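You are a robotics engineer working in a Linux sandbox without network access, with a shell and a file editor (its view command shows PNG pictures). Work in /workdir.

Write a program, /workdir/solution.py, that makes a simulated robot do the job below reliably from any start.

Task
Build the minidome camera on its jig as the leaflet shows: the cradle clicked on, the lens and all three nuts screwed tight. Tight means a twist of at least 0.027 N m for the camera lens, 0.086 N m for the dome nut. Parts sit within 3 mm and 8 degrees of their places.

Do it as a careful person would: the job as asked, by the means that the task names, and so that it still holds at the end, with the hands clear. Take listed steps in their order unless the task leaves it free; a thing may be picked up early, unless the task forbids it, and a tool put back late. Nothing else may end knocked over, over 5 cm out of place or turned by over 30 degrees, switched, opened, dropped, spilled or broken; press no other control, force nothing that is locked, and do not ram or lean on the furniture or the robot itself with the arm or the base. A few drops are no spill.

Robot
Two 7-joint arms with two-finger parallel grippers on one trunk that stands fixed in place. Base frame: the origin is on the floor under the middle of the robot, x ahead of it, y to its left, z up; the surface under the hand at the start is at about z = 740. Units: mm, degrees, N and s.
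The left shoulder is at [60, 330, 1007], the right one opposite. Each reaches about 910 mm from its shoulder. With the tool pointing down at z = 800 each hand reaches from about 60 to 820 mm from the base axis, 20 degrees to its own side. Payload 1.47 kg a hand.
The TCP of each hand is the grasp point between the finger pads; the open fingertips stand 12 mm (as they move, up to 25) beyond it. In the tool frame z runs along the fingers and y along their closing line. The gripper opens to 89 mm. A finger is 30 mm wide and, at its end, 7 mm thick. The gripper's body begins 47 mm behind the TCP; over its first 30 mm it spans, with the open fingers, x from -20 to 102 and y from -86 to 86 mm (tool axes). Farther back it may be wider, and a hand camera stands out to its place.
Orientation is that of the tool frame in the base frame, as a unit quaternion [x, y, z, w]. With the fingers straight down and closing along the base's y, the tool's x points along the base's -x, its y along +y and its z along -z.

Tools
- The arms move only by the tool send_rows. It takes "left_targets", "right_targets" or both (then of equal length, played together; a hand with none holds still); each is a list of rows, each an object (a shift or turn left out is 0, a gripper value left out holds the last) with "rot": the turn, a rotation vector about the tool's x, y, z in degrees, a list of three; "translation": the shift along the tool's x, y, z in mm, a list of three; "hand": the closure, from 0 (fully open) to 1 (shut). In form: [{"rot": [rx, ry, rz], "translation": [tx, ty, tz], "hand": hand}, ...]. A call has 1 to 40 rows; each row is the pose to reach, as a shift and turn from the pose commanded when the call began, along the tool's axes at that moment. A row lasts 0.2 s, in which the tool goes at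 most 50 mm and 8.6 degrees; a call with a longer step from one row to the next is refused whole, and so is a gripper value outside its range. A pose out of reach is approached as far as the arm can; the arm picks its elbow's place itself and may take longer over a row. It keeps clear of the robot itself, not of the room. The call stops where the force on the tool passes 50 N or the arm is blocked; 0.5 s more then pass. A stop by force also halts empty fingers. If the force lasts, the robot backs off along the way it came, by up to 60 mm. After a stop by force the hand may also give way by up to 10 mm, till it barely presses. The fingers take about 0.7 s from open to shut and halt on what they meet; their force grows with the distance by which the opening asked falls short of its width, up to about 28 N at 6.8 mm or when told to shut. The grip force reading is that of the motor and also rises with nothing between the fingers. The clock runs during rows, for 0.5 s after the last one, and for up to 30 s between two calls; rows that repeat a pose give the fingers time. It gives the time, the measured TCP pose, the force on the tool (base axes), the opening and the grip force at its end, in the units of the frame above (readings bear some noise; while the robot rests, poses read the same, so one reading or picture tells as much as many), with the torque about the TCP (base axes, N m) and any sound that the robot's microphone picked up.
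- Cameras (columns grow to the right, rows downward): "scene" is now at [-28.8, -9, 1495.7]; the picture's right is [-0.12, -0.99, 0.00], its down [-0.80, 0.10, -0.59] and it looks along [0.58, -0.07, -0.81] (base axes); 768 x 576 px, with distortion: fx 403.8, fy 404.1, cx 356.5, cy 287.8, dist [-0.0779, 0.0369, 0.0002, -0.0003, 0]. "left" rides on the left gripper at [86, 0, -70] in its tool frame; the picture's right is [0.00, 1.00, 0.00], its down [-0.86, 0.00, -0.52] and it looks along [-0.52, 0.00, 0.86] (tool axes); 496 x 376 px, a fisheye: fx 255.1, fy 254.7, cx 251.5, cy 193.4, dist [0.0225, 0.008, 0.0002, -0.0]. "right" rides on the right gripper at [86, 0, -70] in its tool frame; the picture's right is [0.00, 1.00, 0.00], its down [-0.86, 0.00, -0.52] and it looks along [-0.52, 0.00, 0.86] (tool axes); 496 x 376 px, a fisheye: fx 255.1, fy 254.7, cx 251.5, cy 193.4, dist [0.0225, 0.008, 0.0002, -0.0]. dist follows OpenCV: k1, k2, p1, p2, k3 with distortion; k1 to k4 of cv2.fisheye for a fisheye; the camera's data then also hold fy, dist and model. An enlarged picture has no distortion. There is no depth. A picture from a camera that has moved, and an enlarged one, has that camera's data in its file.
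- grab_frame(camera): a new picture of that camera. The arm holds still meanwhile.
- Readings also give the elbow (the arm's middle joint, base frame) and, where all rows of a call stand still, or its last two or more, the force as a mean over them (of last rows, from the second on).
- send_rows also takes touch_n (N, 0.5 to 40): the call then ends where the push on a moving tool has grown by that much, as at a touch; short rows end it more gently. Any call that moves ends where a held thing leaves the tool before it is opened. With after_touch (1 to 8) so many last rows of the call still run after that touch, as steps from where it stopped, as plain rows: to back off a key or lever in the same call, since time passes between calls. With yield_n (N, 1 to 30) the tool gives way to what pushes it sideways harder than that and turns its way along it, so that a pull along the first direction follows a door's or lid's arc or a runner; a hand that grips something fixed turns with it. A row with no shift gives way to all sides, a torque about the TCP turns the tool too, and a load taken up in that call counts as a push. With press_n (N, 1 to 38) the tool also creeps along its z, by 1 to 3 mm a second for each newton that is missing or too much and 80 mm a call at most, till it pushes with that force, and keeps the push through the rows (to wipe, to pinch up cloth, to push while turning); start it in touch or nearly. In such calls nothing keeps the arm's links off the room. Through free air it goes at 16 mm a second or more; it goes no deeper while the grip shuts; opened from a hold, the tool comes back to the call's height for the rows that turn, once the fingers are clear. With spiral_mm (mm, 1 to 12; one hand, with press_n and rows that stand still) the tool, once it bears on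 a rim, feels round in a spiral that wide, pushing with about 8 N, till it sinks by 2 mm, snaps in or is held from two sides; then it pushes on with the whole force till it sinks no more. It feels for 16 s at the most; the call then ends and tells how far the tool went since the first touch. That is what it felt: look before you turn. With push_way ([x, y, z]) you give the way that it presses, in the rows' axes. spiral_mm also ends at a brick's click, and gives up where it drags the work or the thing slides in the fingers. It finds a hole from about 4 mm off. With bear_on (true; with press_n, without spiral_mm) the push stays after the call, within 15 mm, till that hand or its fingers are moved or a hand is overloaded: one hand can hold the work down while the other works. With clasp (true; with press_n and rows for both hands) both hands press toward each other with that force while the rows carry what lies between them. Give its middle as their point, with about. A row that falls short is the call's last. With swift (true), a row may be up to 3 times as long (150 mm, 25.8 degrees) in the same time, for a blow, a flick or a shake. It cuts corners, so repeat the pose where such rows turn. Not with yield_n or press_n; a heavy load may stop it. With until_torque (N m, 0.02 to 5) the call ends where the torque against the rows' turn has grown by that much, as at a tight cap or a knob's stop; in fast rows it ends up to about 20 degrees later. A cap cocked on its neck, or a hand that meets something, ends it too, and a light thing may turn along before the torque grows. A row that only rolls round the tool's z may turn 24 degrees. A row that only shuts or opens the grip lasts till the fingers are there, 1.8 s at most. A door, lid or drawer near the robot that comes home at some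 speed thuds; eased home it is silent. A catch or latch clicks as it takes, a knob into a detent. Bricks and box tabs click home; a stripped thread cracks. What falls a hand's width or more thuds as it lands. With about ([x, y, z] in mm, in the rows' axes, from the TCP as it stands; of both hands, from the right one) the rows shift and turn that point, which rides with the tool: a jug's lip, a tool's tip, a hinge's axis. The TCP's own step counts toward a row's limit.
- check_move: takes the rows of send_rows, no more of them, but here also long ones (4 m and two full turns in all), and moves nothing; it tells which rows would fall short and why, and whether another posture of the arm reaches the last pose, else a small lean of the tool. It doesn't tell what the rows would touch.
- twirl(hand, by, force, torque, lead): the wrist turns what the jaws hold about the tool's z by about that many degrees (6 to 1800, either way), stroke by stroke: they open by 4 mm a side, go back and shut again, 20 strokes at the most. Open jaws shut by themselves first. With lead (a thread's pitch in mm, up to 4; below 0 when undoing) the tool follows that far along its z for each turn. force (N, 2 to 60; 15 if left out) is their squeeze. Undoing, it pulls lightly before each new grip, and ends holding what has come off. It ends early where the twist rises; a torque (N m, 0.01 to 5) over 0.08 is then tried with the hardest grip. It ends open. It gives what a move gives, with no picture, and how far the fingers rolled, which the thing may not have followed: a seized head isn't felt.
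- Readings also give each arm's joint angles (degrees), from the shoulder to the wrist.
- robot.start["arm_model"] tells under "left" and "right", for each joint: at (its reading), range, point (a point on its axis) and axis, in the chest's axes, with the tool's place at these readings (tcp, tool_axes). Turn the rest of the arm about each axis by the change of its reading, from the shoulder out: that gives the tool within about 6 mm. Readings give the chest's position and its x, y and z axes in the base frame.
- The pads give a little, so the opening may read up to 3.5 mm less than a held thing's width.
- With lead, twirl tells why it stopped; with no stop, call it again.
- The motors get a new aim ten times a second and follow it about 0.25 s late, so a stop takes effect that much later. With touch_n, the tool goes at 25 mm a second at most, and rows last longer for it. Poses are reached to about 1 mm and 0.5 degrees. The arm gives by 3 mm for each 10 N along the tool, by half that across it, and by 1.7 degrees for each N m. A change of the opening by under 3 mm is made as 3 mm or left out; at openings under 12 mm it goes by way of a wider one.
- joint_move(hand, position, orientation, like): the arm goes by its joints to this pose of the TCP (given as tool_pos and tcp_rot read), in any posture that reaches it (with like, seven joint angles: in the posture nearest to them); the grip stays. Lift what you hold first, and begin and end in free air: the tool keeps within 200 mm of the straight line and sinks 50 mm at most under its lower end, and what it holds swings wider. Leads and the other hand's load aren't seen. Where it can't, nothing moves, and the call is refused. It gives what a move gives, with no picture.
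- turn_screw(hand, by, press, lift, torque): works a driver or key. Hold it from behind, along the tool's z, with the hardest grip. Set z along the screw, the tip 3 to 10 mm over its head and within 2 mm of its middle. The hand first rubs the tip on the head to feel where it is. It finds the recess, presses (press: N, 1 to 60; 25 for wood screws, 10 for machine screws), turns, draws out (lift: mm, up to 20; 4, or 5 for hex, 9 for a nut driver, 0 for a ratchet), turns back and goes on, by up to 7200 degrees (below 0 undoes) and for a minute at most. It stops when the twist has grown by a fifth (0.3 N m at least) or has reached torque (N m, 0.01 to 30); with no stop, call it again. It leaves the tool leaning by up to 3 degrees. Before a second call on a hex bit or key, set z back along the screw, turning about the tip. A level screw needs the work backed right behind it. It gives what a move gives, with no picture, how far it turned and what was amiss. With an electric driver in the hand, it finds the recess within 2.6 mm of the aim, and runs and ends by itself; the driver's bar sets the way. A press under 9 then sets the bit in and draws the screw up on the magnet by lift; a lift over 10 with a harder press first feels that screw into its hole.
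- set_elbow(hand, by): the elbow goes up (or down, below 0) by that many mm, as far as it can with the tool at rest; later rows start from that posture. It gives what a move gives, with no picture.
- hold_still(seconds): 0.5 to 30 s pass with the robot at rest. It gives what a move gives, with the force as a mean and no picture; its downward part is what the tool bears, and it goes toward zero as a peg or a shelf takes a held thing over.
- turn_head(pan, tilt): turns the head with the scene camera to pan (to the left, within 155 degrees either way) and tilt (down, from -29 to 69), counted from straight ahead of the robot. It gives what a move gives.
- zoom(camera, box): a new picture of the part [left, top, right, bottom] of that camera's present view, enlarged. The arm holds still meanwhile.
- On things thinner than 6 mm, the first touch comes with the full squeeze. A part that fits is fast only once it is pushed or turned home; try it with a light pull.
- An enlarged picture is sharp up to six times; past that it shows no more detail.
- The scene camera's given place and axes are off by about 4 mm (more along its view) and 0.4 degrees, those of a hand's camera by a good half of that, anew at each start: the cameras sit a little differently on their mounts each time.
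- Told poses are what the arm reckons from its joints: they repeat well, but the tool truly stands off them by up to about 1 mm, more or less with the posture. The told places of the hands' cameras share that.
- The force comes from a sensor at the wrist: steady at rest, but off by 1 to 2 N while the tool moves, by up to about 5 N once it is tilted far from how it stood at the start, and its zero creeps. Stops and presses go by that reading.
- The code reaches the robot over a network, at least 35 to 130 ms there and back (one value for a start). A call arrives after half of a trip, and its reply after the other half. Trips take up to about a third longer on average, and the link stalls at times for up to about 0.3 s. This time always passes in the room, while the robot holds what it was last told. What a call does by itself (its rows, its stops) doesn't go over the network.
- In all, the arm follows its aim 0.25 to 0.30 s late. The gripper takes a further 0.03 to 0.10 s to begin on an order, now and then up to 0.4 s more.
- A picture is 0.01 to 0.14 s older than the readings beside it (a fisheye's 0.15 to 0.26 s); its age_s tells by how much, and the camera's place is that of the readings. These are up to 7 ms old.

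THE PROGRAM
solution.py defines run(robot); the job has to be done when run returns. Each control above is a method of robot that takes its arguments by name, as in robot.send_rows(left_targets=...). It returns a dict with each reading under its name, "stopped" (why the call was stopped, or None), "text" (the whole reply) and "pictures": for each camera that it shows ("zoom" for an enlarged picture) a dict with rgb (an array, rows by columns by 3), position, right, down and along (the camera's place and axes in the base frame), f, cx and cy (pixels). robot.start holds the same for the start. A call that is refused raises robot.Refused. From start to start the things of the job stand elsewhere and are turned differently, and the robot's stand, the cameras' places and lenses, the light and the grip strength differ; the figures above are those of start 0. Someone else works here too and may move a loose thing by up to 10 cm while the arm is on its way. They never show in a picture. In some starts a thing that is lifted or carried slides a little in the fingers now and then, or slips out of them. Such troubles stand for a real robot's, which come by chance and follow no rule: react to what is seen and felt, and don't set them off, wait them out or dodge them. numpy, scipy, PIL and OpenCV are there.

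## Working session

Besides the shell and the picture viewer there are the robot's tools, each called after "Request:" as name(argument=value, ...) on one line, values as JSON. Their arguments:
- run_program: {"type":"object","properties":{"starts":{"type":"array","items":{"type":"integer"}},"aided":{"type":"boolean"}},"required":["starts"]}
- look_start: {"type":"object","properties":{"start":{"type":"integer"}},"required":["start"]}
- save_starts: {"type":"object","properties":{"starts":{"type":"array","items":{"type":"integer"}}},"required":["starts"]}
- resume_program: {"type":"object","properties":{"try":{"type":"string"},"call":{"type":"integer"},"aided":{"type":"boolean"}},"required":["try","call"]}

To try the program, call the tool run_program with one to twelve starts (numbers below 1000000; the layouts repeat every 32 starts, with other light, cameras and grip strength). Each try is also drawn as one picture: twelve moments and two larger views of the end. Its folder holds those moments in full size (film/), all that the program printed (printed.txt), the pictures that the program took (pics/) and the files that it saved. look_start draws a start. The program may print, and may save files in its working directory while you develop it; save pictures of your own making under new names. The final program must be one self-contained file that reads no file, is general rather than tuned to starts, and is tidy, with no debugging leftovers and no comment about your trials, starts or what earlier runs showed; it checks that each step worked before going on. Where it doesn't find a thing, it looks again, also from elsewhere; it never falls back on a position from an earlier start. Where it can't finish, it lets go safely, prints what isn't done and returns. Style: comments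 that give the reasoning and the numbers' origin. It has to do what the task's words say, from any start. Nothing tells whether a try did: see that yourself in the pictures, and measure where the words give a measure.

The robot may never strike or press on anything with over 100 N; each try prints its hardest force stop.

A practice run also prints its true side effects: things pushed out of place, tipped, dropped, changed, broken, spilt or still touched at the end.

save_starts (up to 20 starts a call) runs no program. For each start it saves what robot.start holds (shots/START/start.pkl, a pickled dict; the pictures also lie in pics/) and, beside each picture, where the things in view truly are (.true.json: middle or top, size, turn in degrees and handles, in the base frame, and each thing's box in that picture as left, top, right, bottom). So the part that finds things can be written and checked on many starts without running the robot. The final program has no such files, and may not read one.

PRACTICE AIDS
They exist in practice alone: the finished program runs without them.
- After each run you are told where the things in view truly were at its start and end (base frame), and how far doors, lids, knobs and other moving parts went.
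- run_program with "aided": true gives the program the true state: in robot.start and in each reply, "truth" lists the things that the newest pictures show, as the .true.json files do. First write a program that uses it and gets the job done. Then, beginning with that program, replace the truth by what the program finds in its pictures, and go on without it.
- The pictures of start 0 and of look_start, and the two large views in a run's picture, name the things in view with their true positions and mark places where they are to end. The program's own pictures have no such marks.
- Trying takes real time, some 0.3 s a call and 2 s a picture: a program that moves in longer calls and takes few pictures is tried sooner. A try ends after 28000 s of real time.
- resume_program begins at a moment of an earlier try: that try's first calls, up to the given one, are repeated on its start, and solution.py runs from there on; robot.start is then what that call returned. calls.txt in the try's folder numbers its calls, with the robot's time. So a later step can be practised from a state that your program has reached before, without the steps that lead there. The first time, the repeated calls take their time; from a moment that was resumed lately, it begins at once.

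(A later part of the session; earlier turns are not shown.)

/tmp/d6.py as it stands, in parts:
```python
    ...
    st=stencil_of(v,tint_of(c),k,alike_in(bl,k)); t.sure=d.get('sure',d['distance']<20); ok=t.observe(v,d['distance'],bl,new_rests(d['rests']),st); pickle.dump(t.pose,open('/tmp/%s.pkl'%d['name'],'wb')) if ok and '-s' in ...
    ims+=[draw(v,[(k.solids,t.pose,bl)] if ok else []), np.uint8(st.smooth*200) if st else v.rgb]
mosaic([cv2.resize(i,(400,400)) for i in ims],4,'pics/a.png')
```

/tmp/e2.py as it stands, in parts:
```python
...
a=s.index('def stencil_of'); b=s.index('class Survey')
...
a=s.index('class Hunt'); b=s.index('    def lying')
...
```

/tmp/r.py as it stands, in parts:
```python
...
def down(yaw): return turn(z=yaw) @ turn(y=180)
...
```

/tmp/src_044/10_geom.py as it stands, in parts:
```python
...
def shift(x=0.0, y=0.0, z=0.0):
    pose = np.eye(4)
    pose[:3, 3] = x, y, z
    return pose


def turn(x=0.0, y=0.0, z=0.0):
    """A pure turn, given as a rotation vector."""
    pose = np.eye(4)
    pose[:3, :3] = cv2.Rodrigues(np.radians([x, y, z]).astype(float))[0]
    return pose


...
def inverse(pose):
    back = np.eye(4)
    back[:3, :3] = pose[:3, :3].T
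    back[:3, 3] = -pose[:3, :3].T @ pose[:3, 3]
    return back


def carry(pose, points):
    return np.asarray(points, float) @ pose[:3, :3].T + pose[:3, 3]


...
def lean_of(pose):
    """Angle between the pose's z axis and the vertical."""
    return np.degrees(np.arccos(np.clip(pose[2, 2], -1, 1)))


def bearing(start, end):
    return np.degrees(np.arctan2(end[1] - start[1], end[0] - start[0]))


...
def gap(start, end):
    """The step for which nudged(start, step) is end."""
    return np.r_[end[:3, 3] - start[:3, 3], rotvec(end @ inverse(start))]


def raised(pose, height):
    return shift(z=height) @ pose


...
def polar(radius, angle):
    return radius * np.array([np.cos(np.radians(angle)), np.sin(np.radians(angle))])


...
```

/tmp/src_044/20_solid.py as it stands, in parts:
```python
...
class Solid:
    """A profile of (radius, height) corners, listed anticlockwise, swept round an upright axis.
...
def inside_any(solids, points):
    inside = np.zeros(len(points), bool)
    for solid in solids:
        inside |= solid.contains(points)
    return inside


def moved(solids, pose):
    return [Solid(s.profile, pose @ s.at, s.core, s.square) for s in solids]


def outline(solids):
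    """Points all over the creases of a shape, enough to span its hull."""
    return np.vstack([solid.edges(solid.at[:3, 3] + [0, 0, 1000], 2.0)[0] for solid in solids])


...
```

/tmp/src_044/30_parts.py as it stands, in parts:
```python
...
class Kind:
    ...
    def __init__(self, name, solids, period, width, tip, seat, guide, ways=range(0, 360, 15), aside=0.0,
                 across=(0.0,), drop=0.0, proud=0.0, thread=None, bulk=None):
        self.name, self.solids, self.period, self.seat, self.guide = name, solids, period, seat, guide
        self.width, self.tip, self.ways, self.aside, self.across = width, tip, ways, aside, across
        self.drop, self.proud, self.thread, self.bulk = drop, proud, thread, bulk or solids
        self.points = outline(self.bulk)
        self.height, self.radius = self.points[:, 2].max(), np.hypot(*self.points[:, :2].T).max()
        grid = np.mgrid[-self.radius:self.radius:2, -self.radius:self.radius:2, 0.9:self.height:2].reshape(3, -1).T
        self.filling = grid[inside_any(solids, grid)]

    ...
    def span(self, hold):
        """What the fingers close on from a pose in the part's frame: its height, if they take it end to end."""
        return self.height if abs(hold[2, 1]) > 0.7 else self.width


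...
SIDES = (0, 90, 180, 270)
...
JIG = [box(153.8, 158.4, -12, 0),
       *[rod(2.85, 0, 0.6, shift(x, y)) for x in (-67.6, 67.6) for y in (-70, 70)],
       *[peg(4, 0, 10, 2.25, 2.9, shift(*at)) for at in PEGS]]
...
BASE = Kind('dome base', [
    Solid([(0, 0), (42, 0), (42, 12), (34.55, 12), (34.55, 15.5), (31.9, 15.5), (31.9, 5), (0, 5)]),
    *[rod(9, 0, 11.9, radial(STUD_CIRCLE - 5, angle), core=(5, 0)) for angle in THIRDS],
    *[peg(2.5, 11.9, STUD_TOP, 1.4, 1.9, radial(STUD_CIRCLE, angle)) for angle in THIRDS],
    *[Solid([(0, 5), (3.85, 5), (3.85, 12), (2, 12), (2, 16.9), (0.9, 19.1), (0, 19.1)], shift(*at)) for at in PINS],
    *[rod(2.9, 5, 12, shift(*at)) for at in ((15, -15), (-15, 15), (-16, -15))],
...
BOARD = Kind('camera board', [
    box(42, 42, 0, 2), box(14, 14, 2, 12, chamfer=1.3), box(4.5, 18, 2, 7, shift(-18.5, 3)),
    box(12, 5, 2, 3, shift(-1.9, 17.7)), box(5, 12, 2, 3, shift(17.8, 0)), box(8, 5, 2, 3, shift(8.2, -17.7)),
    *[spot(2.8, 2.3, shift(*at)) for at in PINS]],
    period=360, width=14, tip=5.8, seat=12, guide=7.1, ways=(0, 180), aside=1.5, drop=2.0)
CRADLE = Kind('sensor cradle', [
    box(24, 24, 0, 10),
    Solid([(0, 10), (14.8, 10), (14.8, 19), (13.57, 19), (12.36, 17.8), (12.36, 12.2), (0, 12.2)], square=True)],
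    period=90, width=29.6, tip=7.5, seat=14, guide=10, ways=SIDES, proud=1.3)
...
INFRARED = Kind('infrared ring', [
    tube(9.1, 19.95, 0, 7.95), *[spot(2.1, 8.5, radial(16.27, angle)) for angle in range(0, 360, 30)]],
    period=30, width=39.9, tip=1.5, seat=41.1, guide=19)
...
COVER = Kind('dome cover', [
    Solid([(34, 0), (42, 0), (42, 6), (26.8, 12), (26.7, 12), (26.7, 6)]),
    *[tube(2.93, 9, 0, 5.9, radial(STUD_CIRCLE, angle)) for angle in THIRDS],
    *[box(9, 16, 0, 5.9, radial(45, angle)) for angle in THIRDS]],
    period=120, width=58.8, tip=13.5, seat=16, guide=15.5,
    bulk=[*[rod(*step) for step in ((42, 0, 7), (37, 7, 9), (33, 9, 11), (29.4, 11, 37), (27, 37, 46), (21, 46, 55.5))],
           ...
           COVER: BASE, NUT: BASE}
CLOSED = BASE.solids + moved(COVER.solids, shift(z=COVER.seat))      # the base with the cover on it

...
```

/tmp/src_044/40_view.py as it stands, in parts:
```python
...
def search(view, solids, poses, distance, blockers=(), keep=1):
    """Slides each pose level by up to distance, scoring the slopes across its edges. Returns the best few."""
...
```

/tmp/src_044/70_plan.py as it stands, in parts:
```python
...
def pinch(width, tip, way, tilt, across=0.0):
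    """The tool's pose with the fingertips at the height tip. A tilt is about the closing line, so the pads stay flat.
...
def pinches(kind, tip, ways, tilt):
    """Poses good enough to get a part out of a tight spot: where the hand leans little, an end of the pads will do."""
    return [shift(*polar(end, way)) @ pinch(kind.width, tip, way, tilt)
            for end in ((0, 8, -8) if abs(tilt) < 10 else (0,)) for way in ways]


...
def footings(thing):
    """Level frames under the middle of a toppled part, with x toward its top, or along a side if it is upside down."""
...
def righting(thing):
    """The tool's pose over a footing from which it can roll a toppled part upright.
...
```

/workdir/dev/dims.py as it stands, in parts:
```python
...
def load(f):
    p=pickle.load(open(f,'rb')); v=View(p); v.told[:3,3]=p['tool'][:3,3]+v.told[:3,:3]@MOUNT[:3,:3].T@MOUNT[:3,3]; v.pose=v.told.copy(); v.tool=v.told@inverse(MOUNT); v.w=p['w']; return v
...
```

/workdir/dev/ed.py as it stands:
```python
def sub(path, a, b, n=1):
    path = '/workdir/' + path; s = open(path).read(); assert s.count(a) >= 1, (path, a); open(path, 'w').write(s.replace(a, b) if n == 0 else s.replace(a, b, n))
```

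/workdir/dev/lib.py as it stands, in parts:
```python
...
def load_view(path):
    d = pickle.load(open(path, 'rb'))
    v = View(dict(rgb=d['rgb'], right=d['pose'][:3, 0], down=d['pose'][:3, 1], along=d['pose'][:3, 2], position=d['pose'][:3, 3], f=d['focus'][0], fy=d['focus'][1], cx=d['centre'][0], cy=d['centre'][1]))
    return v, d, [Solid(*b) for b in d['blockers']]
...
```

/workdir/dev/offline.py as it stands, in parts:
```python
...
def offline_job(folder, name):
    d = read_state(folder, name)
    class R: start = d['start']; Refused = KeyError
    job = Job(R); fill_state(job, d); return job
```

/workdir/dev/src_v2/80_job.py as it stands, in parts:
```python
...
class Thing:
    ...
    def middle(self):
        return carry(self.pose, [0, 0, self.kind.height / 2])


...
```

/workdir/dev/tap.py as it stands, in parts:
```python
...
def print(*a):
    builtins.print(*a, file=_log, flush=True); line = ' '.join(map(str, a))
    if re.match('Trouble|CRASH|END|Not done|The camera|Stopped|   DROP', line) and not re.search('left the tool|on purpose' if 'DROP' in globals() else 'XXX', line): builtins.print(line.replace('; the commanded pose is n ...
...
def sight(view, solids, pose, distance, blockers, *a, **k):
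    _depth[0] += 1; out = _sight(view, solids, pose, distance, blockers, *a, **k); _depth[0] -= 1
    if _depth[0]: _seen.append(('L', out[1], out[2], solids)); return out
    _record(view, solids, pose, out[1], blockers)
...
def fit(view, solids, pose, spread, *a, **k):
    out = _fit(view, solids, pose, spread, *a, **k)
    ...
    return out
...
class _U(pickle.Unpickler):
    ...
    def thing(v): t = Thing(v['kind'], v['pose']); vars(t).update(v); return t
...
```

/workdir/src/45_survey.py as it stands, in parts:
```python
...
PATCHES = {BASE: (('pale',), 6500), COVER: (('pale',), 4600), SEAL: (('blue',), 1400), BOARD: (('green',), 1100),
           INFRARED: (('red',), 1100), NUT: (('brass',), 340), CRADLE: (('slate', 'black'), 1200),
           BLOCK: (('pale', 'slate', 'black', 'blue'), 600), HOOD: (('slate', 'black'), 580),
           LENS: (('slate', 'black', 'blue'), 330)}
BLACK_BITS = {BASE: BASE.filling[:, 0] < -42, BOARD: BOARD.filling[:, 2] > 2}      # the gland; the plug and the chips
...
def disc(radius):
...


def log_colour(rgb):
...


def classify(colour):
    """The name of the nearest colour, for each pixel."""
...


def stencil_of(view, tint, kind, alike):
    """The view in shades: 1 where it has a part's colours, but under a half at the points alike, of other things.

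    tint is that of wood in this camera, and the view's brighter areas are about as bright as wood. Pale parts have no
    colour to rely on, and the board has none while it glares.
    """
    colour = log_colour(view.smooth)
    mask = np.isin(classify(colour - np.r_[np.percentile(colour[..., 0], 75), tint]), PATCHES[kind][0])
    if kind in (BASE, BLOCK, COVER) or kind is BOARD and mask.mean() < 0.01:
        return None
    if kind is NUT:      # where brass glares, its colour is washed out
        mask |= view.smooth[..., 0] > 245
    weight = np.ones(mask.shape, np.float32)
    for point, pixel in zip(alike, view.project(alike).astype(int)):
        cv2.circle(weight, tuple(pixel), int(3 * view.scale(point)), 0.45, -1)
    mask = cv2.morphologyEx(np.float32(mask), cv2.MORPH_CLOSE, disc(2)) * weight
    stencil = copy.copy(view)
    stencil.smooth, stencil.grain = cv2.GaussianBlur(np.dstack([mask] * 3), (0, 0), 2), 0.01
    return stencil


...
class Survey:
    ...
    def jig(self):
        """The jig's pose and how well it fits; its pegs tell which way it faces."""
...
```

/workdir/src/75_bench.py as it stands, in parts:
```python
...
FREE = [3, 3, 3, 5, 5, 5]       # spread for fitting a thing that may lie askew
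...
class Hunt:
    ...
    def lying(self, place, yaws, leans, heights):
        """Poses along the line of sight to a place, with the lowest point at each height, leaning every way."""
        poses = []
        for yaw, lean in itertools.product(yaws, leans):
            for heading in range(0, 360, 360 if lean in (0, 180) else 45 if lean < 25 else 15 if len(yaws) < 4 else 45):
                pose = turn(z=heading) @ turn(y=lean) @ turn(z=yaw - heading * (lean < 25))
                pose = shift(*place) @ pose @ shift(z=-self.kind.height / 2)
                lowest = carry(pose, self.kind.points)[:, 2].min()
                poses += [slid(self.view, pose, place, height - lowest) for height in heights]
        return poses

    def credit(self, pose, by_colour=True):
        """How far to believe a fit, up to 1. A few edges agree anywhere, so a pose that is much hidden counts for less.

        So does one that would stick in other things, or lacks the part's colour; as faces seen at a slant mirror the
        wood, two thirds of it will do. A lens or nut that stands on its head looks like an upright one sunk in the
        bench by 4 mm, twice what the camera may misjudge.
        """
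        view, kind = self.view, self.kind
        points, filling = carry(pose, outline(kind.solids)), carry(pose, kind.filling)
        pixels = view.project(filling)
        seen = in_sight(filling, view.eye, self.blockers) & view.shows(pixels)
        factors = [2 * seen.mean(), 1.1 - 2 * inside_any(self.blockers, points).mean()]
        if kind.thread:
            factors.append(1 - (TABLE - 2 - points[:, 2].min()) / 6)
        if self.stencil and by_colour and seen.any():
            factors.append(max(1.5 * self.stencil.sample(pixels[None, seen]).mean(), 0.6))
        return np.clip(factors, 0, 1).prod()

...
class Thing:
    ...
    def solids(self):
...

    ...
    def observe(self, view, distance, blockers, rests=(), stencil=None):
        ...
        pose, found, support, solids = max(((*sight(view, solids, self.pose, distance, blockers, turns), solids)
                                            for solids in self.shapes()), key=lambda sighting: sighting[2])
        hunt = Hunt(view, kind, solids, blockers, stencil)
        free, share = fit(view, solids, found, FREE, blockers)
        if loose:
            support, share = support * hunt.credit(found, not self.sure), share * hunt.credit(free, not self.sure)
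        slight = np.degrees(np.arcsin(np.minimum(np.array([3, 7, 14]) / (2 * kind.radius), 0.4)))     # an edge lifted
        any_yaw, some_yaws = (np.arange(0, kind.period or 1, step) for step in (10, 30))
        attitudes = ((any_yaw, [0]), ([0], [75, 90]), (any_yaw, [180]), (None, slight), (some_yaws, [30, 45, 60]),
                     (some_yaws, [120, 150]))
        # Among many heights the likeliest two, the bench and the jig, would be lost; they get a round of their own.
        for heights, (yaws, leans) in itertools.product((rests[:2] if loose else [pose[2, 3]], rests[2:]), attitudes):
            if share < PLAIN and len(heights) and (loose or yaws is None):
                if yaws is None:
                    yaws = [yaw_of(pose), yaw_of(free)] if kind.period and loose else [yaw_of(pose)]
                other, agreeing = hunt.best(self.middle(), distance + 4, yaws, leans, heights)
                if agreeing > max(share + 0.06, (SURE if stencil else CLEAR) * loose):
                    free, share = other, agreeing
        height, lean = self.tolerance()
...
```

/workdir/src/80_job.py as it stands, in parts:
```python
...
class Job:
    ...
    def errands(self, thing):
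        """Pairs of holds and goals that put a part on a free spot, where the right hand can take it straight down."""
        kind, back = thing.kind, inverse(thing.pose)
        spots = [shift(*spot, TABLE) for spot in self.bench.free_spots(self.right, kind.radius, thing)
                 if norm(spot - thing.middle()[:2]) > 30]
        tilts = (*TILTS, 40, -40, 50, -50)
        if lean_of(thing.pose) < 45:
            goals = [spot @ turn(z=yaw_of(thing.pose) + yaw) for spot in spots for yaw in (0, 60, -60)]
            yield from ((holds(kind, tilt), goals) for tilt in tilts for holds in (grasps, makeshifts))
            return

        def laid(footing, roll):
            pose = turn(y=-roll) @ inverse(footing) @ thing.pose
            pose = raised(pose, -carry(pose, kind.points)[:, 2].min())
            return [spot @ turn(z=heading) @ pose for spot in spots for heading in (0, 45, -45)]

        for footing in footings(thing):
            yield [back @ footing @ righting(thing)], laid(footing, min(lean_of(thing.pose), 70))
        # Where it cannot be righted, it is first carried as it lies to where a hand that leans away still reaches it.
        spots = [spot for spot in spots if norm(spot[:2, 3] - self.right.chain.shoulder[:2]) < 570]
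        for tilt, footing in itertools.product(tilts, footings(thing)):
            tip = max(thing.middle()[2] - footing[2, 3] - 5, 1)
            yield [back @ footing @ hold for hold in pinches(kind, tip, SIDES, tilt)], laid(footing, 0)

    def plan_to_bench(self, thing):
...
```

View /workdir/pics/a.png

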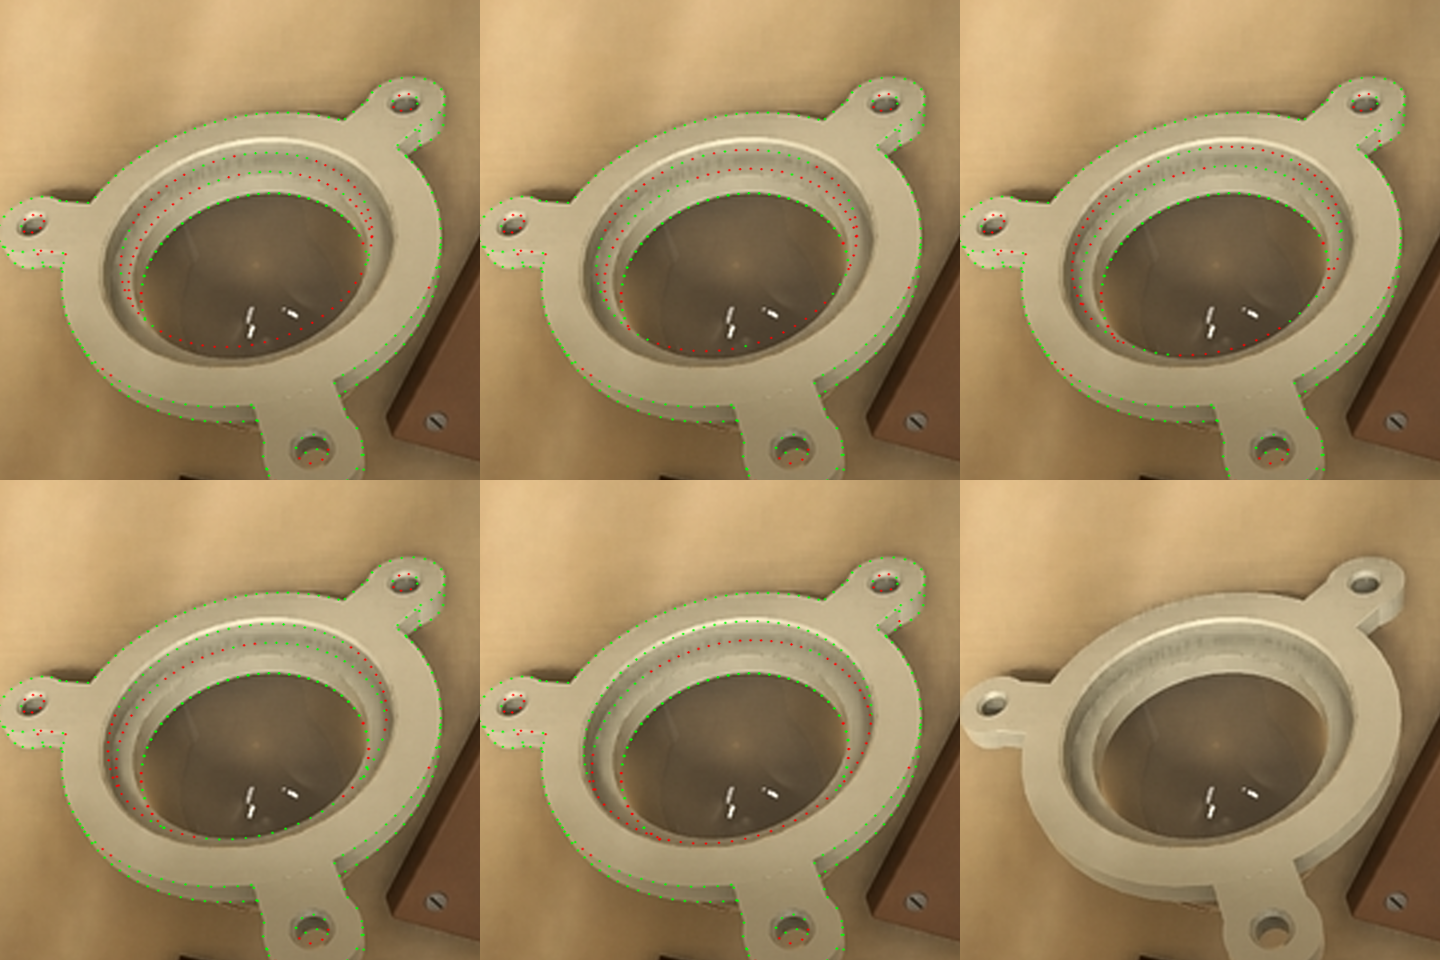

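```bash
cd /workdir; cat > /tmp/d9.py <<'E'
__file__='/workdir/dev/lib.py'
exec(open('dev/lib.py').read())
k=COVER; new=[Solid([(31,0),(42,0),(42,6),(26.8,12),(26.7,12),(31,6)]),*k.solids[1:]]
for f in sorted(glob.glob('runs/04[01]_*/v*_cover.pkl'))[:28]:
    v,d,bl=load_view(f); a=sight(v,k.solids,d['before'],5,bl,(-6,-3,0,3,6)); b=sight(v,new,d['before'],5,bl,(-6,-3,0,3,6))
    print(f[5:],'%.2f %.2f'%(a[2],b[2]),gap(a[0],b[0]),'rise %.2f %.2f'%(a[1][2,3]-d['before'][2,3],b[1][2,3]-d['before'][2,3]))
E
OMP_NUM_THREADS=1 python3 /tmp/d9.py
```

```text
040_start1/v289_cover.pkl 0.86 0.83 [0.01 0.   0.   0.   0.   0.  ] rise 0.96 0.93
040_start1/v291_cover.pkl 0.88 0.86 [-0.01  0.    0.    0.    0.    0.  ] rise 1.30 1.29
040_start1/v296_cover.pkl 0.88 0.78 [ 0.01  0.    0.   -0.    0.01 -0.01] rise 0.87 0.80
040_start1/v302_cover.pkl 0.85 0.87 [-0. -0.  0.  0.  0. -0.] rise 0.77 0.77
040_start3/v286_cover.pkl 0.84 0.84 [0. 0. 0. 0. 0. 0.] rise 0.37 0.35
040_start3/v288_cover.pkl 0.85 0.84 [ 0. -0.  0.  0.  0.  0.] rise -0.12 -0.12
040_start3/v308_cover.pkl 0.83 0.80 [-0.   -0.01  0.    0.    0.    0.  ] rise 0.61 0.59
040_start3/v310_cover.pkl 0.87 0.85 [-0.    0.01  0.    0.    0.    0.  ] rise 0.50 0.50
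040_start3/v315_cover.pkl 0.90 0.80 [ 0. -0.  0.  0. -0. -0.] rise 0.37 0.34
040_start3/v321_cover.pkl 0.89 0.91 [-0. -0.  0.  0.  0. -0.] rise 0.54 0.54
040_start4/v349_cover.pkl 0.82 0.83 [0. 0. 0. 0. 0. 0.] rise 0.79 0.77
040_start4/v351_cover.pkl 0.84 0.83 [-0. -0.  0.  0.  0. -0.] rise 0.84 0.83
040_start4/v356_cover.pkl 0.86 0.75 [ 0.02  0.01  0.   -0.    0.   -0.02] rise 0.58 0.51
040_start4/v361_cover.pkl 0.80 0.82 [-0.  0.  0.  0.  0.  0.] rise 1.11 1.11
040_start6/v274_cover.pkl 0.87 0.85 [ 0.01  0.    0.    0.    0.   -0.  ] rise 0.84 0.80
040_start6/v276_cover.pkl 0.86 0.85 [-0.  0.  0.  0.  0. -0.] rise 0.50 0.50
040_start6/v281_cover.pkl 0.89 0.76 [ 0.    0.    0.   -0.   -0.01 -0.  ] rise 0.72 0.66
040_start6/v286_cover.pkl 0.81 0.83 [-0. -0.  0.  0.  0. -0.] rise 0.82 0.82
040_start7/v284_cover.pkl 0.84 0.84 [ 0.01  0.    0.    0.    0.   -0.  ] rise 0.44 0.41
040_start7/v286_cover.pkl 0.87 0.87 [-0. -0.  0.  0.  0. -0.] rise 0.45 0.45
040_start7/v291_cover.pkl 0.86 0.74 [ 0.01  0.01  0.    0.    0.   -0.01] rise 0.38 0.32
040_start7/v296_cover.pkl 0.81 0.83 [0. 0. 0. 0. 0. 0.] rise 0.36 0.35
041_start2/v266_cover.pkl 0.82 0.81 [0.01 0.   0.   0.   0.   0.  ] rise 0.73 0.70
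041_start2/v268_cover.pkl 0.84 0.83 [-0.01  0.    0.    0.    0.   -0.  ] rise 0.73 0.73
041_start2/v273_cover.pkl 0.84 0.78 [ 0.08 -0.02  0.   -0.   -0.   -0.01] rise -3.79 -3.82
041_start2/v279_cover.pkl 0.79 0.81 [-0. -0.  0.  0.  0.  0.] rise 0.63 0.63
041_start6/v273_cover.pkl 0.86 0.85 [ 0.01  0.01  0.    0.    0.   -0.  ] rise 0.34 0.30
041_start6/v275_cover.pkl 0.87 0.86 [ 0.  0.  0.  0.  0. -0.] rise 0.10 0.09
```

```bash
cd /workdir; cat > /tmp/d9.py <<'E'
__file__='/workdir/dev/lib.py'
exec(open('dev/lib.py').read())
k=COVER
views=[load_view(f) for f in ['runs/040_start1/v296_cover.pkl','runs/040_start4/v356_cover.pkl','runs/040_start7/v291_cover.pkl','runs/040_start1/v291_cover.pkl','runs/040_start1/v302_cover.pkl']]
v0,d0,bl0=load_view('runs/044_start45/v696_cover.pkl'); p0=pickle.load(open('/tmp/cover45.pkl','rb'))
poses=[p0@turn(a,b,c) for a in (-6,0,6) for b in (-6,0,6) for c in (-10,-5,0,5,10)]
sol=[Solid([(31,0),(42,0),(42,6),(26.8,12),(26.7,12),(31,6)]),*k.solids[1:]]
p=max([fit(v0,sol,s,FREE,bl0) for s in search(v0,sol,poses,6,bl0,keep=12)],key=lambda f:f[1])[0]; pickle.dump(p,open('/tmp/cover45.pkl','wb'))
for prof in ([(34,0),(26.7,6)],[(31,0),(31,6)],[(31.5,0)],[(32.3,0)],[(33,0)],[(32.3,0),(26.7,9)],[(32.3,0),(26.7,6)],[(32.3,0),(30.5,6)]):
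    new=[Solid([prof[0],(42,0),(42,6),(26.8,12),(26.7,12),*prof[1:]]),*k.solids[1:]]
    print(prof,['%.2f'%sight(v,new,d['before'],5,bl,(-6,-3,0,3,6))[2] for v,d,bl in views],'toppled %.2f'%fit(v0,new,p,FREE,bl0)[1])
E
OMP_NUM_THREADS=1 python3 /tmp/d9.py
```

```text
[(34, 0), (26.7, 6)] ['0.88', '0.86', '0.86', '0.88', '0.85'] toppled 0.79
[(31, 0), (31, 6)] ['0.78', '0.75', '0.74', '0.86', '0.87'] toppled 0.82
[(31.5, 0)] ['0.81', '0.78', '0.78', '0.86', '0.88'] toppled 0.85
[(32.3, 0)] ['0.84', '0.80', '0.80', '0.83', '0.88'] toppled 0.83
[(33, 0)] ['0.85', '0.83', '0.84', '0.84', '0.88'] toppled 0.88
[(32.3, 0), (26.7, 9)] ['0.78', '0.75', '0.73', '0.80', '0.86'] toppled 0.78
[(32.3, 0), (26.7, 6)] ['0.88', '0.84', '0.84', '0.88', '0.85'] toppled 0.85
[(32.3, 0), (30.5, 6)] ['0.80', '0.76', '0.75', '0.82', '0.88'] toppled 0.81
```

```bash
cd /workdir; cat > /tmp/e1.py <<'E'
exec(open('dev/ed.py').read())
sub('src/30_parts.py', "Solid([(34, 0), (42, 0), (42, 6), (26.8, 12)", "Solid([(32.3, 0), (42, 0), (42, 6), (26.8, 12)")
sub('src/30_parts.py', '''CLOSED = BASE.solids''', '''# The yaws and leans in which a part comes to rest when it topples: on the dome and two lugs; on the plug and an edge.
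TOPPLED = {COVER: ((53, 60, 67), (116,)), BOARD: (SIDES, (148,))}
CLOSED = BASE.solids''')
sub('src/75_bench.py', '''        attitudes = ((any_yaw, [0]), ([0], [75, 90]), (any_yaw, [180]), (None, slight), (some_yaws, [30, 45, 60]),
                     (some_yaws, [120, 150]))
''', '''        attitudes = ((any_yaw, [0]), TOPPLED.get(kind, ([0], [75, 90])), (any_yaw, [180]), (None, slight),
                     (some_yaws, [30, 45, 60]))
''')
sub('src/75_bench.py', "15 if len(yaws) < 4 else 45", "15 if len(yaws) < 5 else 45")
sub('src/75_bench.py', '''        if self.stencil and by_colour and seen.any():
''', '''        seen[BLACK_BITS.get(kind, [])] = False
        if self.stencil and by_colour and seen.any():
''')
sub('src/45_survey.py', '''    colour = log_colour(view.smooth)
    mask = np.isin(classify(colour - np.r_[np.percentile(colour[..., 0], 75), tint]), PATCHES[kind][0])
''', '''    colour = log_colour(view.smooth)
    classes = classify(colour - np.r_[np.percentile(colour[..., 0], 75), tint])
    mask = np.isin(classes, PATCHES[kind][0])
''')
sub('src/45_survey.py', '''    mask = cv2.morphologyEx(np.float32(mask), cv2.MORPH_CLOSE, disc(2)) * weight
''', '''    mask = cv2.morphologyEx(np.float32(mask), cv2.MORPH_CLOSE, disc(2)) * weight
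    if kind is CRADLE:      # its flat faces look pale where they catch the light
        mask = np.maximum(mask, np.float32(0.45) * (classes == 'pale'))
''')
E
python3 /tmp/e1.py; sed -i 's/else v.rgb\]/else v.rgb[:,:,::-1]]/' /tmp/d6.py
export OMP_NUM_THREADS=1 OPENBLAS_NUM_THREADS=1; python3 /tmp/d6.py 044_start45/v661_cover 044_start45/v687_cover 044_start45/v696_cover 044_start43/v202_board > /tmp/o1 2>&1 & sed "s#pics/a.png#pics/b.png#" /tmp/d6.py > /tmp/d6b.py;  python3 /tmp/d6b.py 044_start41/v196_cradle 044_start41/v245_cradle 044_start43/v160_board ; wait; cat /tmp/o1
```

```text
044_start41/v196_cradle
   hunt [656. -21. 761.] 20.465180361560904 [30 45 60] -> [646. -15. 774.] lean 68 0.43 col 0.93 10.5s
   hunt [656. -21. 761.] 20.465180361560904 [75 90] -> [648. -22. 781.] lean 74 0.73 col 0.92 4.5s
True [648.42 -21.79 781.04] lean 74 32s
044_start41/v245_cradle
   hunt [650. -39. 762.] 44 [75 90] -> [649. -22. 781.] lean 74 0.59 col 0.86 5.2s
   hunt [650. -39. 762.] 44 [30 45 60] -> [649. -30. 785.] lean 57 0.51 col 0.79 15.4s
True [648.53 -21.68 781.42] lean 74 55s
044_start43/v160_board
   hunt [615.   5. 758.] 44 [0] -> [597. -16. 766.] lean 30 0.53 col 0.98 8.2s
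   hunt [615.   5. 758.] 44 [148] -> [602. -19. 757.] lean 152 0.54 col 0.91 9.1s
   hunt [615.   5. 758.] 44 [180] -> [594. -27. 739.] lean 147 0.57 col 0.85 7.5s
   hunt [615.   5. 758.] 44 [ 3.  7. 14.] -> [597. -16. 766.] lean 30 0.53 col 0.98 7.7s
   hunt [615.   5. 758.] 44 [30 45 60] -> [597. -17. 765.] lean 28 0.75 col 0.98 21.7s
True [597.51 -15.85 767.1 ] lean 28 55s
044_start45/v661_cover
   hunt [ 543. -182.  768.] 44 [116] -> [ 519. -184.  769.] lean 116 0.82 col 1.00 11.6s
True [ 519.   -182.69  772.24] lean 116 20s
044_start45/v687_cover
   hunt [ 518. -186.  768.] 44 [0] -> [ 517. -182.  765.] lean 5 0.43 col 1.00 3.8s
   hunt [ 518. -186.  768.] 44 [116] -> [ 519. -185.  769.] lean 116 0.83 col 1.00 7.0s
True [ 518.49 -182.98  772.24] lean 116 11s
044_start45/v696_cover
   hunt [ 506. -187.  768.] 44 [0] -> [ 522. -177.  769.] lean 4 0.48 col 1.00 3.8s
   hunt [ 506. -187.  768.] 44 [116] -> [ 519. -185.  769.] lean 116 0.85 col 1.00 7.1s
True [ 518.09 -183.02  772.24] lean 116 11s
044_start43/v202_board
   hunt [615.   5. 758.] 44 [148] -> [600. -23. 759.] lean 149 0.43 col 0.85 9.7s
   hunt [615.   5. 758.] 44 [30 45 60] -> [598. -15. 766.] lean 28 0.85 col 1.00 22.2s
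True [598.06 -15.33 767.09] lean 28 52s
```

```bash
cd /workdir; cat dev/tail_topple.py; cat dev/t_plans.py; sed -n 1,124p src/50_arm.py
```

```text
KEEP = True
STOP = 9
def topple(job, kind):
    for _ in range(3):
        thing = job.current = job.find(kind); space = job.bench.space(thing)
        spots = job.bench.free_spots(job.right, kind.radius + 10, thing)
        plan = None
        for arm in job.nearest(thing.pose[:3, 3]):
          for way in list(kind.ways)[::1 if kind.period else 3]:
            for tilt in (24, -24):
                hold = pinch(kind.width, kind.tip + 2, way, tilt) @ shift(0, 0, 0)
                goals = [shift(*spot) @ turn(z=h) @ turn(y=-48) @ turn(z=180) @ DOWN @ inverse(hold) for spot in spots for h in (0, 50, -50)]
                if lean_of(goals[0]) < 60: continue
                low = min(carry(goals[0], kind.points)[:, 2].min(), carry(goals[0] @ hold, finger_balls(kind.width)[:, :3])[:, 2].min() - 4.5)
                plan = plan or best_plan(arm, space, thing, [hold], [raised(g, TABLE - low) for g in goals], 10.0, 0)
        if not plan: print('   no topple plan', kind.name); return
        if job.take(thing, plan):
            thing.haven = plan.goal; job.set_down(plan.arm); job.bench.map_fixtures(); print('TOPPLED', kind.name, plan.goal[:3, 3]); return
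_build = Job.build
def build(self, to_do):
    self.persist(self.find_jig)
    for arm in self.arms: self.persist(self.feel_bench, arm)
    for kind in (CRADLE, BLOCK, LENS, HOOD, NUT):
        try: topple(self, kind)
        except Trouble as t: print('topple trouble', t); self.recover()
    self.stale = True
    for kind in ORDER[:9]:
        thing = self.persist(self.mount, kind)
        if kind is CRADLE: self.persist(self.click, thing)
        if kind.thread: self.persist(self.screw, thing, kind is LENS)
    self.bench.take_stock(self.overview())
    for thing in [t for t in self.bench.loose]:
        if self.peer(thing) and not thing.level:
            plan = self.plan_to_bench(thing)
            if self.take(thing, plan): thing.haven = plan.goal; self.set_down(plan.arm); self.peer(thing)
Job.build = build
"""Monte Carlo: can a dropped part be taken?  t_plans.py folder n"""
exec(open('/workdir/dev/offline.py').read())
import sys
rng=np.random.default_rng(int(sys.argv[3]) if len(sys.argv)>3 else 0)
for name,kind in (('3_cradle',CRADLE),('4_block',BLOCK),('5_lens',LENS),('6_ir',INFRARED),('7_hood',HOOD),('10_nut',NUT)):
    job=offline_job(sys.argv[1],name); b=job.bench; mine=next(t for t in b.loose if t.kind is kind); b.loose.remove(mine); rest=list(b.loose)
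    solids=[s for t in b.loose+b.built for s in moved(t.kind.bulk,t.pose)]+moved(JIG,b.jig); dense=np.vstack([kind.points,kind.points*0.5+[0,0,kind.height/4]])
    out=[]; T=time.process_time()
    while len(out)<int(sys.argv[2]):
        xy=b.jig[:2,3]+polar(rng.uniform(45,170),rng.uniform(0,360)); lean=0 if kind is INFRARED else rng.choice([0,75 if kind is CRADLE else 90,75 if kind is CRADLE else 90,180])
        on=inside_any(JIG[:1],carry(inverse(b.jig),[[*xy,746]]))[0]
        p=turn(z=rng.uniform(0,360))@turn(y=lean)@shift(z=-kind.height/2); p=shift(*xy,(752 if on else 740)+0.01-carry(p,kind.points)[:,2].min())@p
        if inside_any(solids,carry(p,dense)).any(): continue
        t=Thing(kind,p,level=lean==0 and not on); b.loose=rest+[t]; c=time.process_time()
        try: plan=(t.level and job.plan_to_seat(t)) or job.plan_to_bench(t); r='L' if plan.lenience else '+'
        except Trouble: r='-'; print('   ',kind.name,'at',(t.middle()-b.jig[:3,3]).round(),'r %.0f'%norm(t.middle()[:2]-b.jig[:2,3]+[2.35,0]),'lean',lean,'heading %.0f'%bearing((0,0),p[:2,2] if 0<lean<180 else p[:2,0]),'%.0fs'%(time.process_time()-c))
        out.append(r)
    print(kind.name,''.join(out),'%.0fs'%(time.process_time()-T),flush=True)
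# ---------------------------------------------------------------- the arm as a model

# Balls that cover the links: (joint that carries it, x, y, z, radius), from the shoulder with all joints at zero.
# The forearm's housing stands out 120 mm to the right of the elbow; that is what would meet the side wall.
LINK_BALLS = np.array([(3, 20, 0, 250, 58), (3, 52, 5, 293, 58), (4, 52, -65, 293, 58), (4, 20, -72, 345, 52),
                       (4, -15, -68, 390, 50), (4, -25, -20, 420, 50), (5, -25, 0, 480, 48), (5, -25, -25, 540, 44),
                       (5, -25, -45, 590, 42), (5, -25, -40, 635, 44), (6, -25, 10, 635, 50), (6, -95, 0, 630, 50),
                       (6, -101, 0, 680, 48)], float)
# The same for the gripper, in the tool frame: body, hand camera and its stalk, and the box on the far side.
HAND_BALLS = np.array([(0, 0, -150, 48), (0, 15, -110, 38), (0, -15, -110, 38), (0, 26, -72, 28), (0, 0, -72, 28),
                       (0, -26, -72, 28), (88, 0, -76, 22), (58, 0, -98, 14), (-40, 0, -84, 22), (-40, 0, -104, 22)])
JOINT_MARGIN = 6.0      # degrees kept from a joint's end; beyond it the robot would swing the elbow on its own
TURN_WEIGHT = 200.0     # mm that one radian of the tool counts for when a pose is solved


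def tip_depth(opening):
    """How far the fingertips stand beyond the TCP: they ride on 52 mm links, farthest out at 20 mm opening."""
    return 25.3 - 52.0 + np.sqrt(52.0 ** 2 - (opening / 2 - 10.0) ** 2)


def finger_balls(opening):
    """Balls over the pads, their carriers and the knuckles, in the tool frame."""
    half, tip = opening / 2, tip_depth(opening)
    one = [(x, half + 3.5, tip - 4.5, 4.5) for x in (-11, -4, 4, 11)]
    one += [(x, half + 4.5, tip - back, 7.5) for x in (-8, 8) for back in (15, 29)]
    one += [(0, half + 14, tip - 46, 15), (0, half + 28, tip - 68, 15)]
    return np.vstack([one, np.array(one) * [1, -1, 1, 1]])


class Chain:
    """Forward and inverse kinematics from the robot's own arm model."""

    def __init__(self, model, chest):
        self.at = np.array(model['at'], float)
        self.low, self.high = np.array(model['range'], float).T
        self.points = carry(chest, model['point'])
        axes = np.array(model['axis']) @ chest[:3, :3].T
        self.axes = axes / np.linalg.norm(axes, axis=1, keepdims=True)
        self.cross = np.cross(np.eye(3)[None], self.axes[:, None])
        self.cross_twice = self.cross @ self.cross
        self.tool = np.eye(4)
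        self.tool[:3, :3] = Rotation.from_matrix(np.array(model['tool_axes']).T).as_matrix()
        self.tool[:3, 3] = model['tcp']
        self.tool = chest @ self.tool
        self.shoulder = self.points[0]
        self.carrier = LINK_BALLS[:, 0].astype(int) - 1
        stretched = self.frames(np.zeros(7))
        self.balls = np.array([np.r_[carry(inverse(stretched[k]), self.shoulder + ball[1:4]), 1]
                               for k, ball in zip(self.carrier, LINK_BALLS)])
        # The two arms count their rolls in opposite senses.
        self.senses = np.sign(np.einsum('kij,kj->ki', stretched[:, :3, :3], self.axes).sum(axis=1))

    def frames(self, joints):
        angle = np.radians(joints - self.at)[:, None, None]
        frames = np.tile(np.eye(4), (7, 1, 1))
        frames[:, :3, :3] += np.sin(angle) * self.cross + (1 - np.cos(angle)) * self.cross_twice
        frames[:, :3, 3] = self.points - np.einsum('kij,kj->ki', frames[:, :3, :3], self.points)
        for k in range(1, 7):
            frames[k] = frames[k - 1] @ frames[k]
        return frames

    def pose(self, joints):
        return self.frames(joints)[-1] @ self.tool

    def _linearise(self, joints, target):
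        frames = self.frames(joints)
        tool = frames[-1] @ self.tool
        axes = np.einsum('kij,kj->ki', frames[:, :3, :3], self.axes)
        arms = tool[:3, 3] - np.einsum('kij,kj->ki', frames[:, :3, :3], self.points) - frames[:, :3, 3]
        swept = axes[:, [1, 2, 0]] * arms[:, [2, 0, 1]] - axes[:, [2, 0, 1]] * arms[:, [1, 2, 0]]
        twist = cv2.Rodrigues(target[:3, :3] @ tool[:3, :3].T)[0][:, 0]
        return np.vstack([swept.T, TURN_WEIGHT * axes.T]), np.r_[target[:3, 3] - tool[:3, 3], TURN_WEIGHT * twist]

    def solve(self, joints, target, rounds=12):
        """The nearest posture at the target, by the least joint motion as the robot does it; None if out of reach."""
        joints = np.array(joints, float)
        for _ in range(rounds):
            slopes, miss = self._linearise(joints, target)
            if norm(miss) < 0.5:
                return joints
            step = np.degrees(slopes.T @ np.linalg.solve(slopes @ slopes.T + 25 * np.eye(6), miss))
            joints += step * min(1.0, 25 / np.abs(step).max())
        return None

    def sound(self, joints):
        """Off the joints' ends, and with the elbow bent enough to move every way (it is straight at 24 degrees)."""
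        return (joints is not None and joints[3] > 38
                and np.all((joints > self.low + JOINT_MARGIN) & (joints < self.high - JOINT_MARGIN)))

    def may_reach(self, target):
        """A quick test: the wrist lies 247 mm behind the TCP and 76 mm aside, 644 mm from the shoulder at most."""
        out = carry(target, [0, 0, -247]) - self.shoulder
        along = out @ target[:3, 2]
        return np.hypot(np.sqrt(max(out @ out - along ** 2, 0)) - 76, along) < 644

    def roll(self, target):
        """About where the last joint stands at the target, with the elbow up."""
        return wrapped(bearing(self.shoulder, target[:2, 3]) - yaw_of(target @ turn(y=180)) - 180)

    def postures(self, target):
        """Elbow-up postures at the target, with the elbow swung in steps to both sides."""
        seed = self.senses * [bearing(self.shoulder, target[:2, 3]), 15, 0, 110, 0, 55, 0]
        plain = self.pose(seed)
        seed[6] = self.senses[6] * rotvec(inverse(plain) @ target)[2]
        middle = self.solve(seed, target, 40)
        if middle is None:
            return []
        found = [middle]
        for side in (1, -1):
            joints, way = middle, side * self.senses * [1, 0, -1, 0, 0, 0, 0]
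            for _ in range(8):
                free = np.linalg.svd(self._linearise(joints, target)[0])[2][-1]
                way = free * np.sign(free @ way)
                joints = self.solve(joints + 20 * way, target)
                if joints is None:
                    break
                found.append(joints)
        found = [np.r_[joints[:6], wrapped(joints[6])] for joints in found]
        return [joints for joints in found if self.sound(joints) and abs(joints[2]) < 100]

    def link_balls(self, joints):
        return np.c_[np.einsum('kij,kj->ki', self.frames(joints)[self.carrier], self.balls)[:, :3], LINK_BALLS[:, 4]]
```

```bash
cd /workdir; cat > /tmp/e1.py <<'E'
exec(open('dev/ed.py').read())
sub('src/30_parts.py', '''        """What the fingers close on from a pose in the part's frame: its height, if they take it end to end."""
        return self.height if abs(hold[2, 1]) > 0.7 else self.width
''', '''        """What the fingers close on from a pose in the part's frame; they may take it end to end, or from below."""
        return self.height if abs(hold[2, 1]) > 0.7 else self.below if hold[2, 2] > 0 else self.width
''')
sub('src/30_parts.py', "thread=None, bulk=None):", "thread=None, bulk=None, below=None):")
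sub('src/30_parts.py', '''        self.points = outline(self.bulk)
''', '''        self.below, self.points = below or width, outline(self.bulk)
''')
sub('src/30_parts.py', "ways=(0, 180), aside=1.5, drop=2.0)", "ways=(0, 180), aside=1.5, drop=2.0, below=42)")
sub('src/80_job.py', '''        def laid(footing, roll):
            pose = turn(y=-roll) @ inverse(footing) @ thing.pose
            pose = raised(pose, -carry(pose, kind.points)[:, 2].min())
            return [spot @ turn(z=heading) @ pose for spot in spots for heading in (0, 45, -45)]

        for footing in footings(thing):
            yield [back @ footing @ righting(thing)], laid(footing, min(lean_of(thing.pose), 70))
''', '''        def laid(footing, roll, fall=0):
            pose = turn(y=-roll) @ inverse(footing) @ thing.pose
            pose = raised(pose, fall - carry(pose, kind.points)[:, 2].min())
            return [spot @ turn(z=heading) @ pose for spot in spots for heading in (0, 45, -45)]

        if kind in (BOARD, INFRARED) and lean_of(thing.pose) > 135:
            # A flat part falls back unless it is rolled well past its edge. That takes the hand from 24 degrees on one
            # side, as far as the camera allows, to nearly level on the other, where it cannot come right down.
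            for fall, footing in itertools.product((15, 25), footings(thing)):
                yield [back @ footing @ pinch(kind.below, 1.5, 180, -24)], laid(footing, 106, fall)
        else:
            for footing in footings(thing):
                yield [back @ footing @ righting(thing)], laid(footing, min(lean_of(thing.pose), 70))
''')
sub('src/80_job.py', "for hold in pinches(kind, tip, SIDES, tilt)], laid(footing, 0)", "for hold in pinches(kind, tip, SIDES, tilt)], laid(footing, 0)")
E
python3 /tmp/e1.py; cat dev/offline.py; cat > /tmp/d10.py <<'E'
exec(open('/workdir/dev/offline.py').read())
import sys
rng=np.random.default_rng(0)
for name,kind,leans in (('6_ir',INFRARED,(180,)),('2_board',BOARD,(148,180)),('8_cover',COVER,(116,))):
    job=offline_job(sys.argv[1],name); b=job.bench; mine=next(t for t in b.loose if t.kind is kind); b.loose.remove(mine); rest=list(b.loose)
    solids=[s for t in b.loose+b.built for s in moved(t.kind.bulk,t.pose)]+moved(JIG,b.jig); dense=np.vstack([kind.points,kind.points*0.5+[0,0,kind.height/4]])
    out=[]
    while len(out)<8:
        xy=b.jig[:2,3]+polar(rng.uniform(45,170),rng.uniform(0,360)); lean=rng.choice(leans)
        on=inside_any(JIG[:1],carry(inverse(b.jig),[[*xy,746]]))[0]
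        p=turn(z=rng.uniform(0,360))@turn(y=lean)@turn(z=53*(kind is COVER))@shift(z=-kind.height/2); p=shift(*xy,(752 if on else 740)+0.01-carry(p,kind.points)[:,2].min())@p
        if inside_any(solids,carry(p,dense)).any(): continue
        t=Thing(kind,p,level=False); b.loose=rest+[t]; c=time.process_time()
        try: plan=job.plan_to_bench(t); r='%s lean %.0f low %.0f span %.0f len %.1f'%(plan.arm.side,lean_of(plan.goal),carry(plan.goal,kind.points)[:,2].min(),kind.span(plan.hold),plan.lenience)
        except Trouble: r='-'
        print('   ',kind.name,'at',(t.middle()-b.jig[:3,3]).round(),'lean',lean,'heading %.0f'%bearing((0,0),p[:2,2] if 0<lean<180 else p[:2,0]),r,'%.0fs'%(time.process_time()-c),flush=True)
        out.append(r)
E
OMP_NUM_THREADS=1 timeout 500 python3 /tmp/d10.py 040_start1
```

```text
"""offline Job from saved states: exec(open('dev/offline.py').read()); job = offline_job('025_start9', '9_stop')"""
__file__ = '/workdir/dev/lib.py'
exec(open('/workdir/dev/lib.py').read())
_t = open('/workdir/dev/tap.py').read(); exec(_t[_t.index('KINDS = '):_t.index('def load_state')])
def offline_job(folder, name):
    d = read_state(folder, name)
    class R: start = d['start']; Refused = KeyError
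    job = Job(R); fill_state(job, d); return job
    infrared ring at [-15. 124.  -8.] lean 180 heading -165 left lean 180 low 740 span 40 len 0.0 46s
    infrared ring at [149.  32.  -8.] lean 180 heading 83 right lean 180 low 740 span 40 len 0.0 6s
    infrared ring at [-73.  39.   4.] lean 180 heading -170 left lean 180 low 740 span 40 len 0.0 7s
    infrared ring at [ -66. -154.   -8.] lean 180 heading 54 right lean 180 low 740 span 40 len 0.0 48s
    infrared ring at [-100.   84.   -8.] lean 180 heading -131 left lean 180 low 740 span 40 len 0.0 37s
    infrared ring at [-133.  -21.   -8.] lean 180 heading -68 right lean 180 low 740 span 40 len 0.0 92s
    infrared ring at [-63. 102.  -8.] lean 180 heading -39 left lean 180 low 740 span 40 len 0.0 29s
    infrared ring at [ 22. 155.  -8.] lean 180 heading 44 left lean 180 low 740 span 40 len 0.0 65s
    camera board at [144.  56.  -6.] lean 180 heading -59 left lean 180 low 740 span 42 len 0.0 0s
    camera board at [ 65. -25.   8.] lean 148 heading 131 right lean 148 low 740 span 42 len 0.0 11s
    camera board at [-164.    0.   -6.] lean 180 heading -27 right lean 180 low 740 span 42 len 0.0 11s
    camera board at [122.  -4.  -6.] lean 180 heading -14 right lean 180 low 740 span 42 len 0.0 11s
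    camera board at [-140.    2.   -6.] lean 180 heading 11 right lean 180 low 740 span 42 len 0.0 9s
    camera board at [-123.   73.   -4.] lean 148 heading -104 left lean 148 low 740 span 42 len 0.0 6s
    camera board at [121. 107.  -6.] lean 180 heading 82 left lean 180 low 740 span 42 len 2.5 0s
    camera board at [158. -32.  -6.] lean 180 heading 131 right lean 180 low 740 span 42 len 0.0 0s
    dome cover at [162. -45.  20.] lean 116 heading 54 - 0s
    dome cover at [ 128. -106.   20.] lean 116 heading -64 right lean 116 low 740 span 56 len 0.0 2s
    dome cover at [-16. 160.  20.] lean 116 heading -166 left lean 46 low 740 span 59 len 0.0 0s
    dome cover at [-103.  -90.   20.] lean 116 heading 10 right lean 46 low 740 span 59 len 0.0 0s
    dome cover at [134.  14.  20.] lean 116 heading -87 right lean 116 low 740 span 56 len 0.0 0s
    dome cover at [137.  61.  20.] lean 116 heading 124 left lean 116 low 740 span 59 len 0.0 0s
    dome cover at [ 4. 77. 32.] lean 116 heading -40 left lean 116 low 740 span 56 len 0.0 0s
    dome cover at [-103. -105.   20.] lean 116 heading -15 right lean 46 low 740 span 59 len 0.0 0s
```

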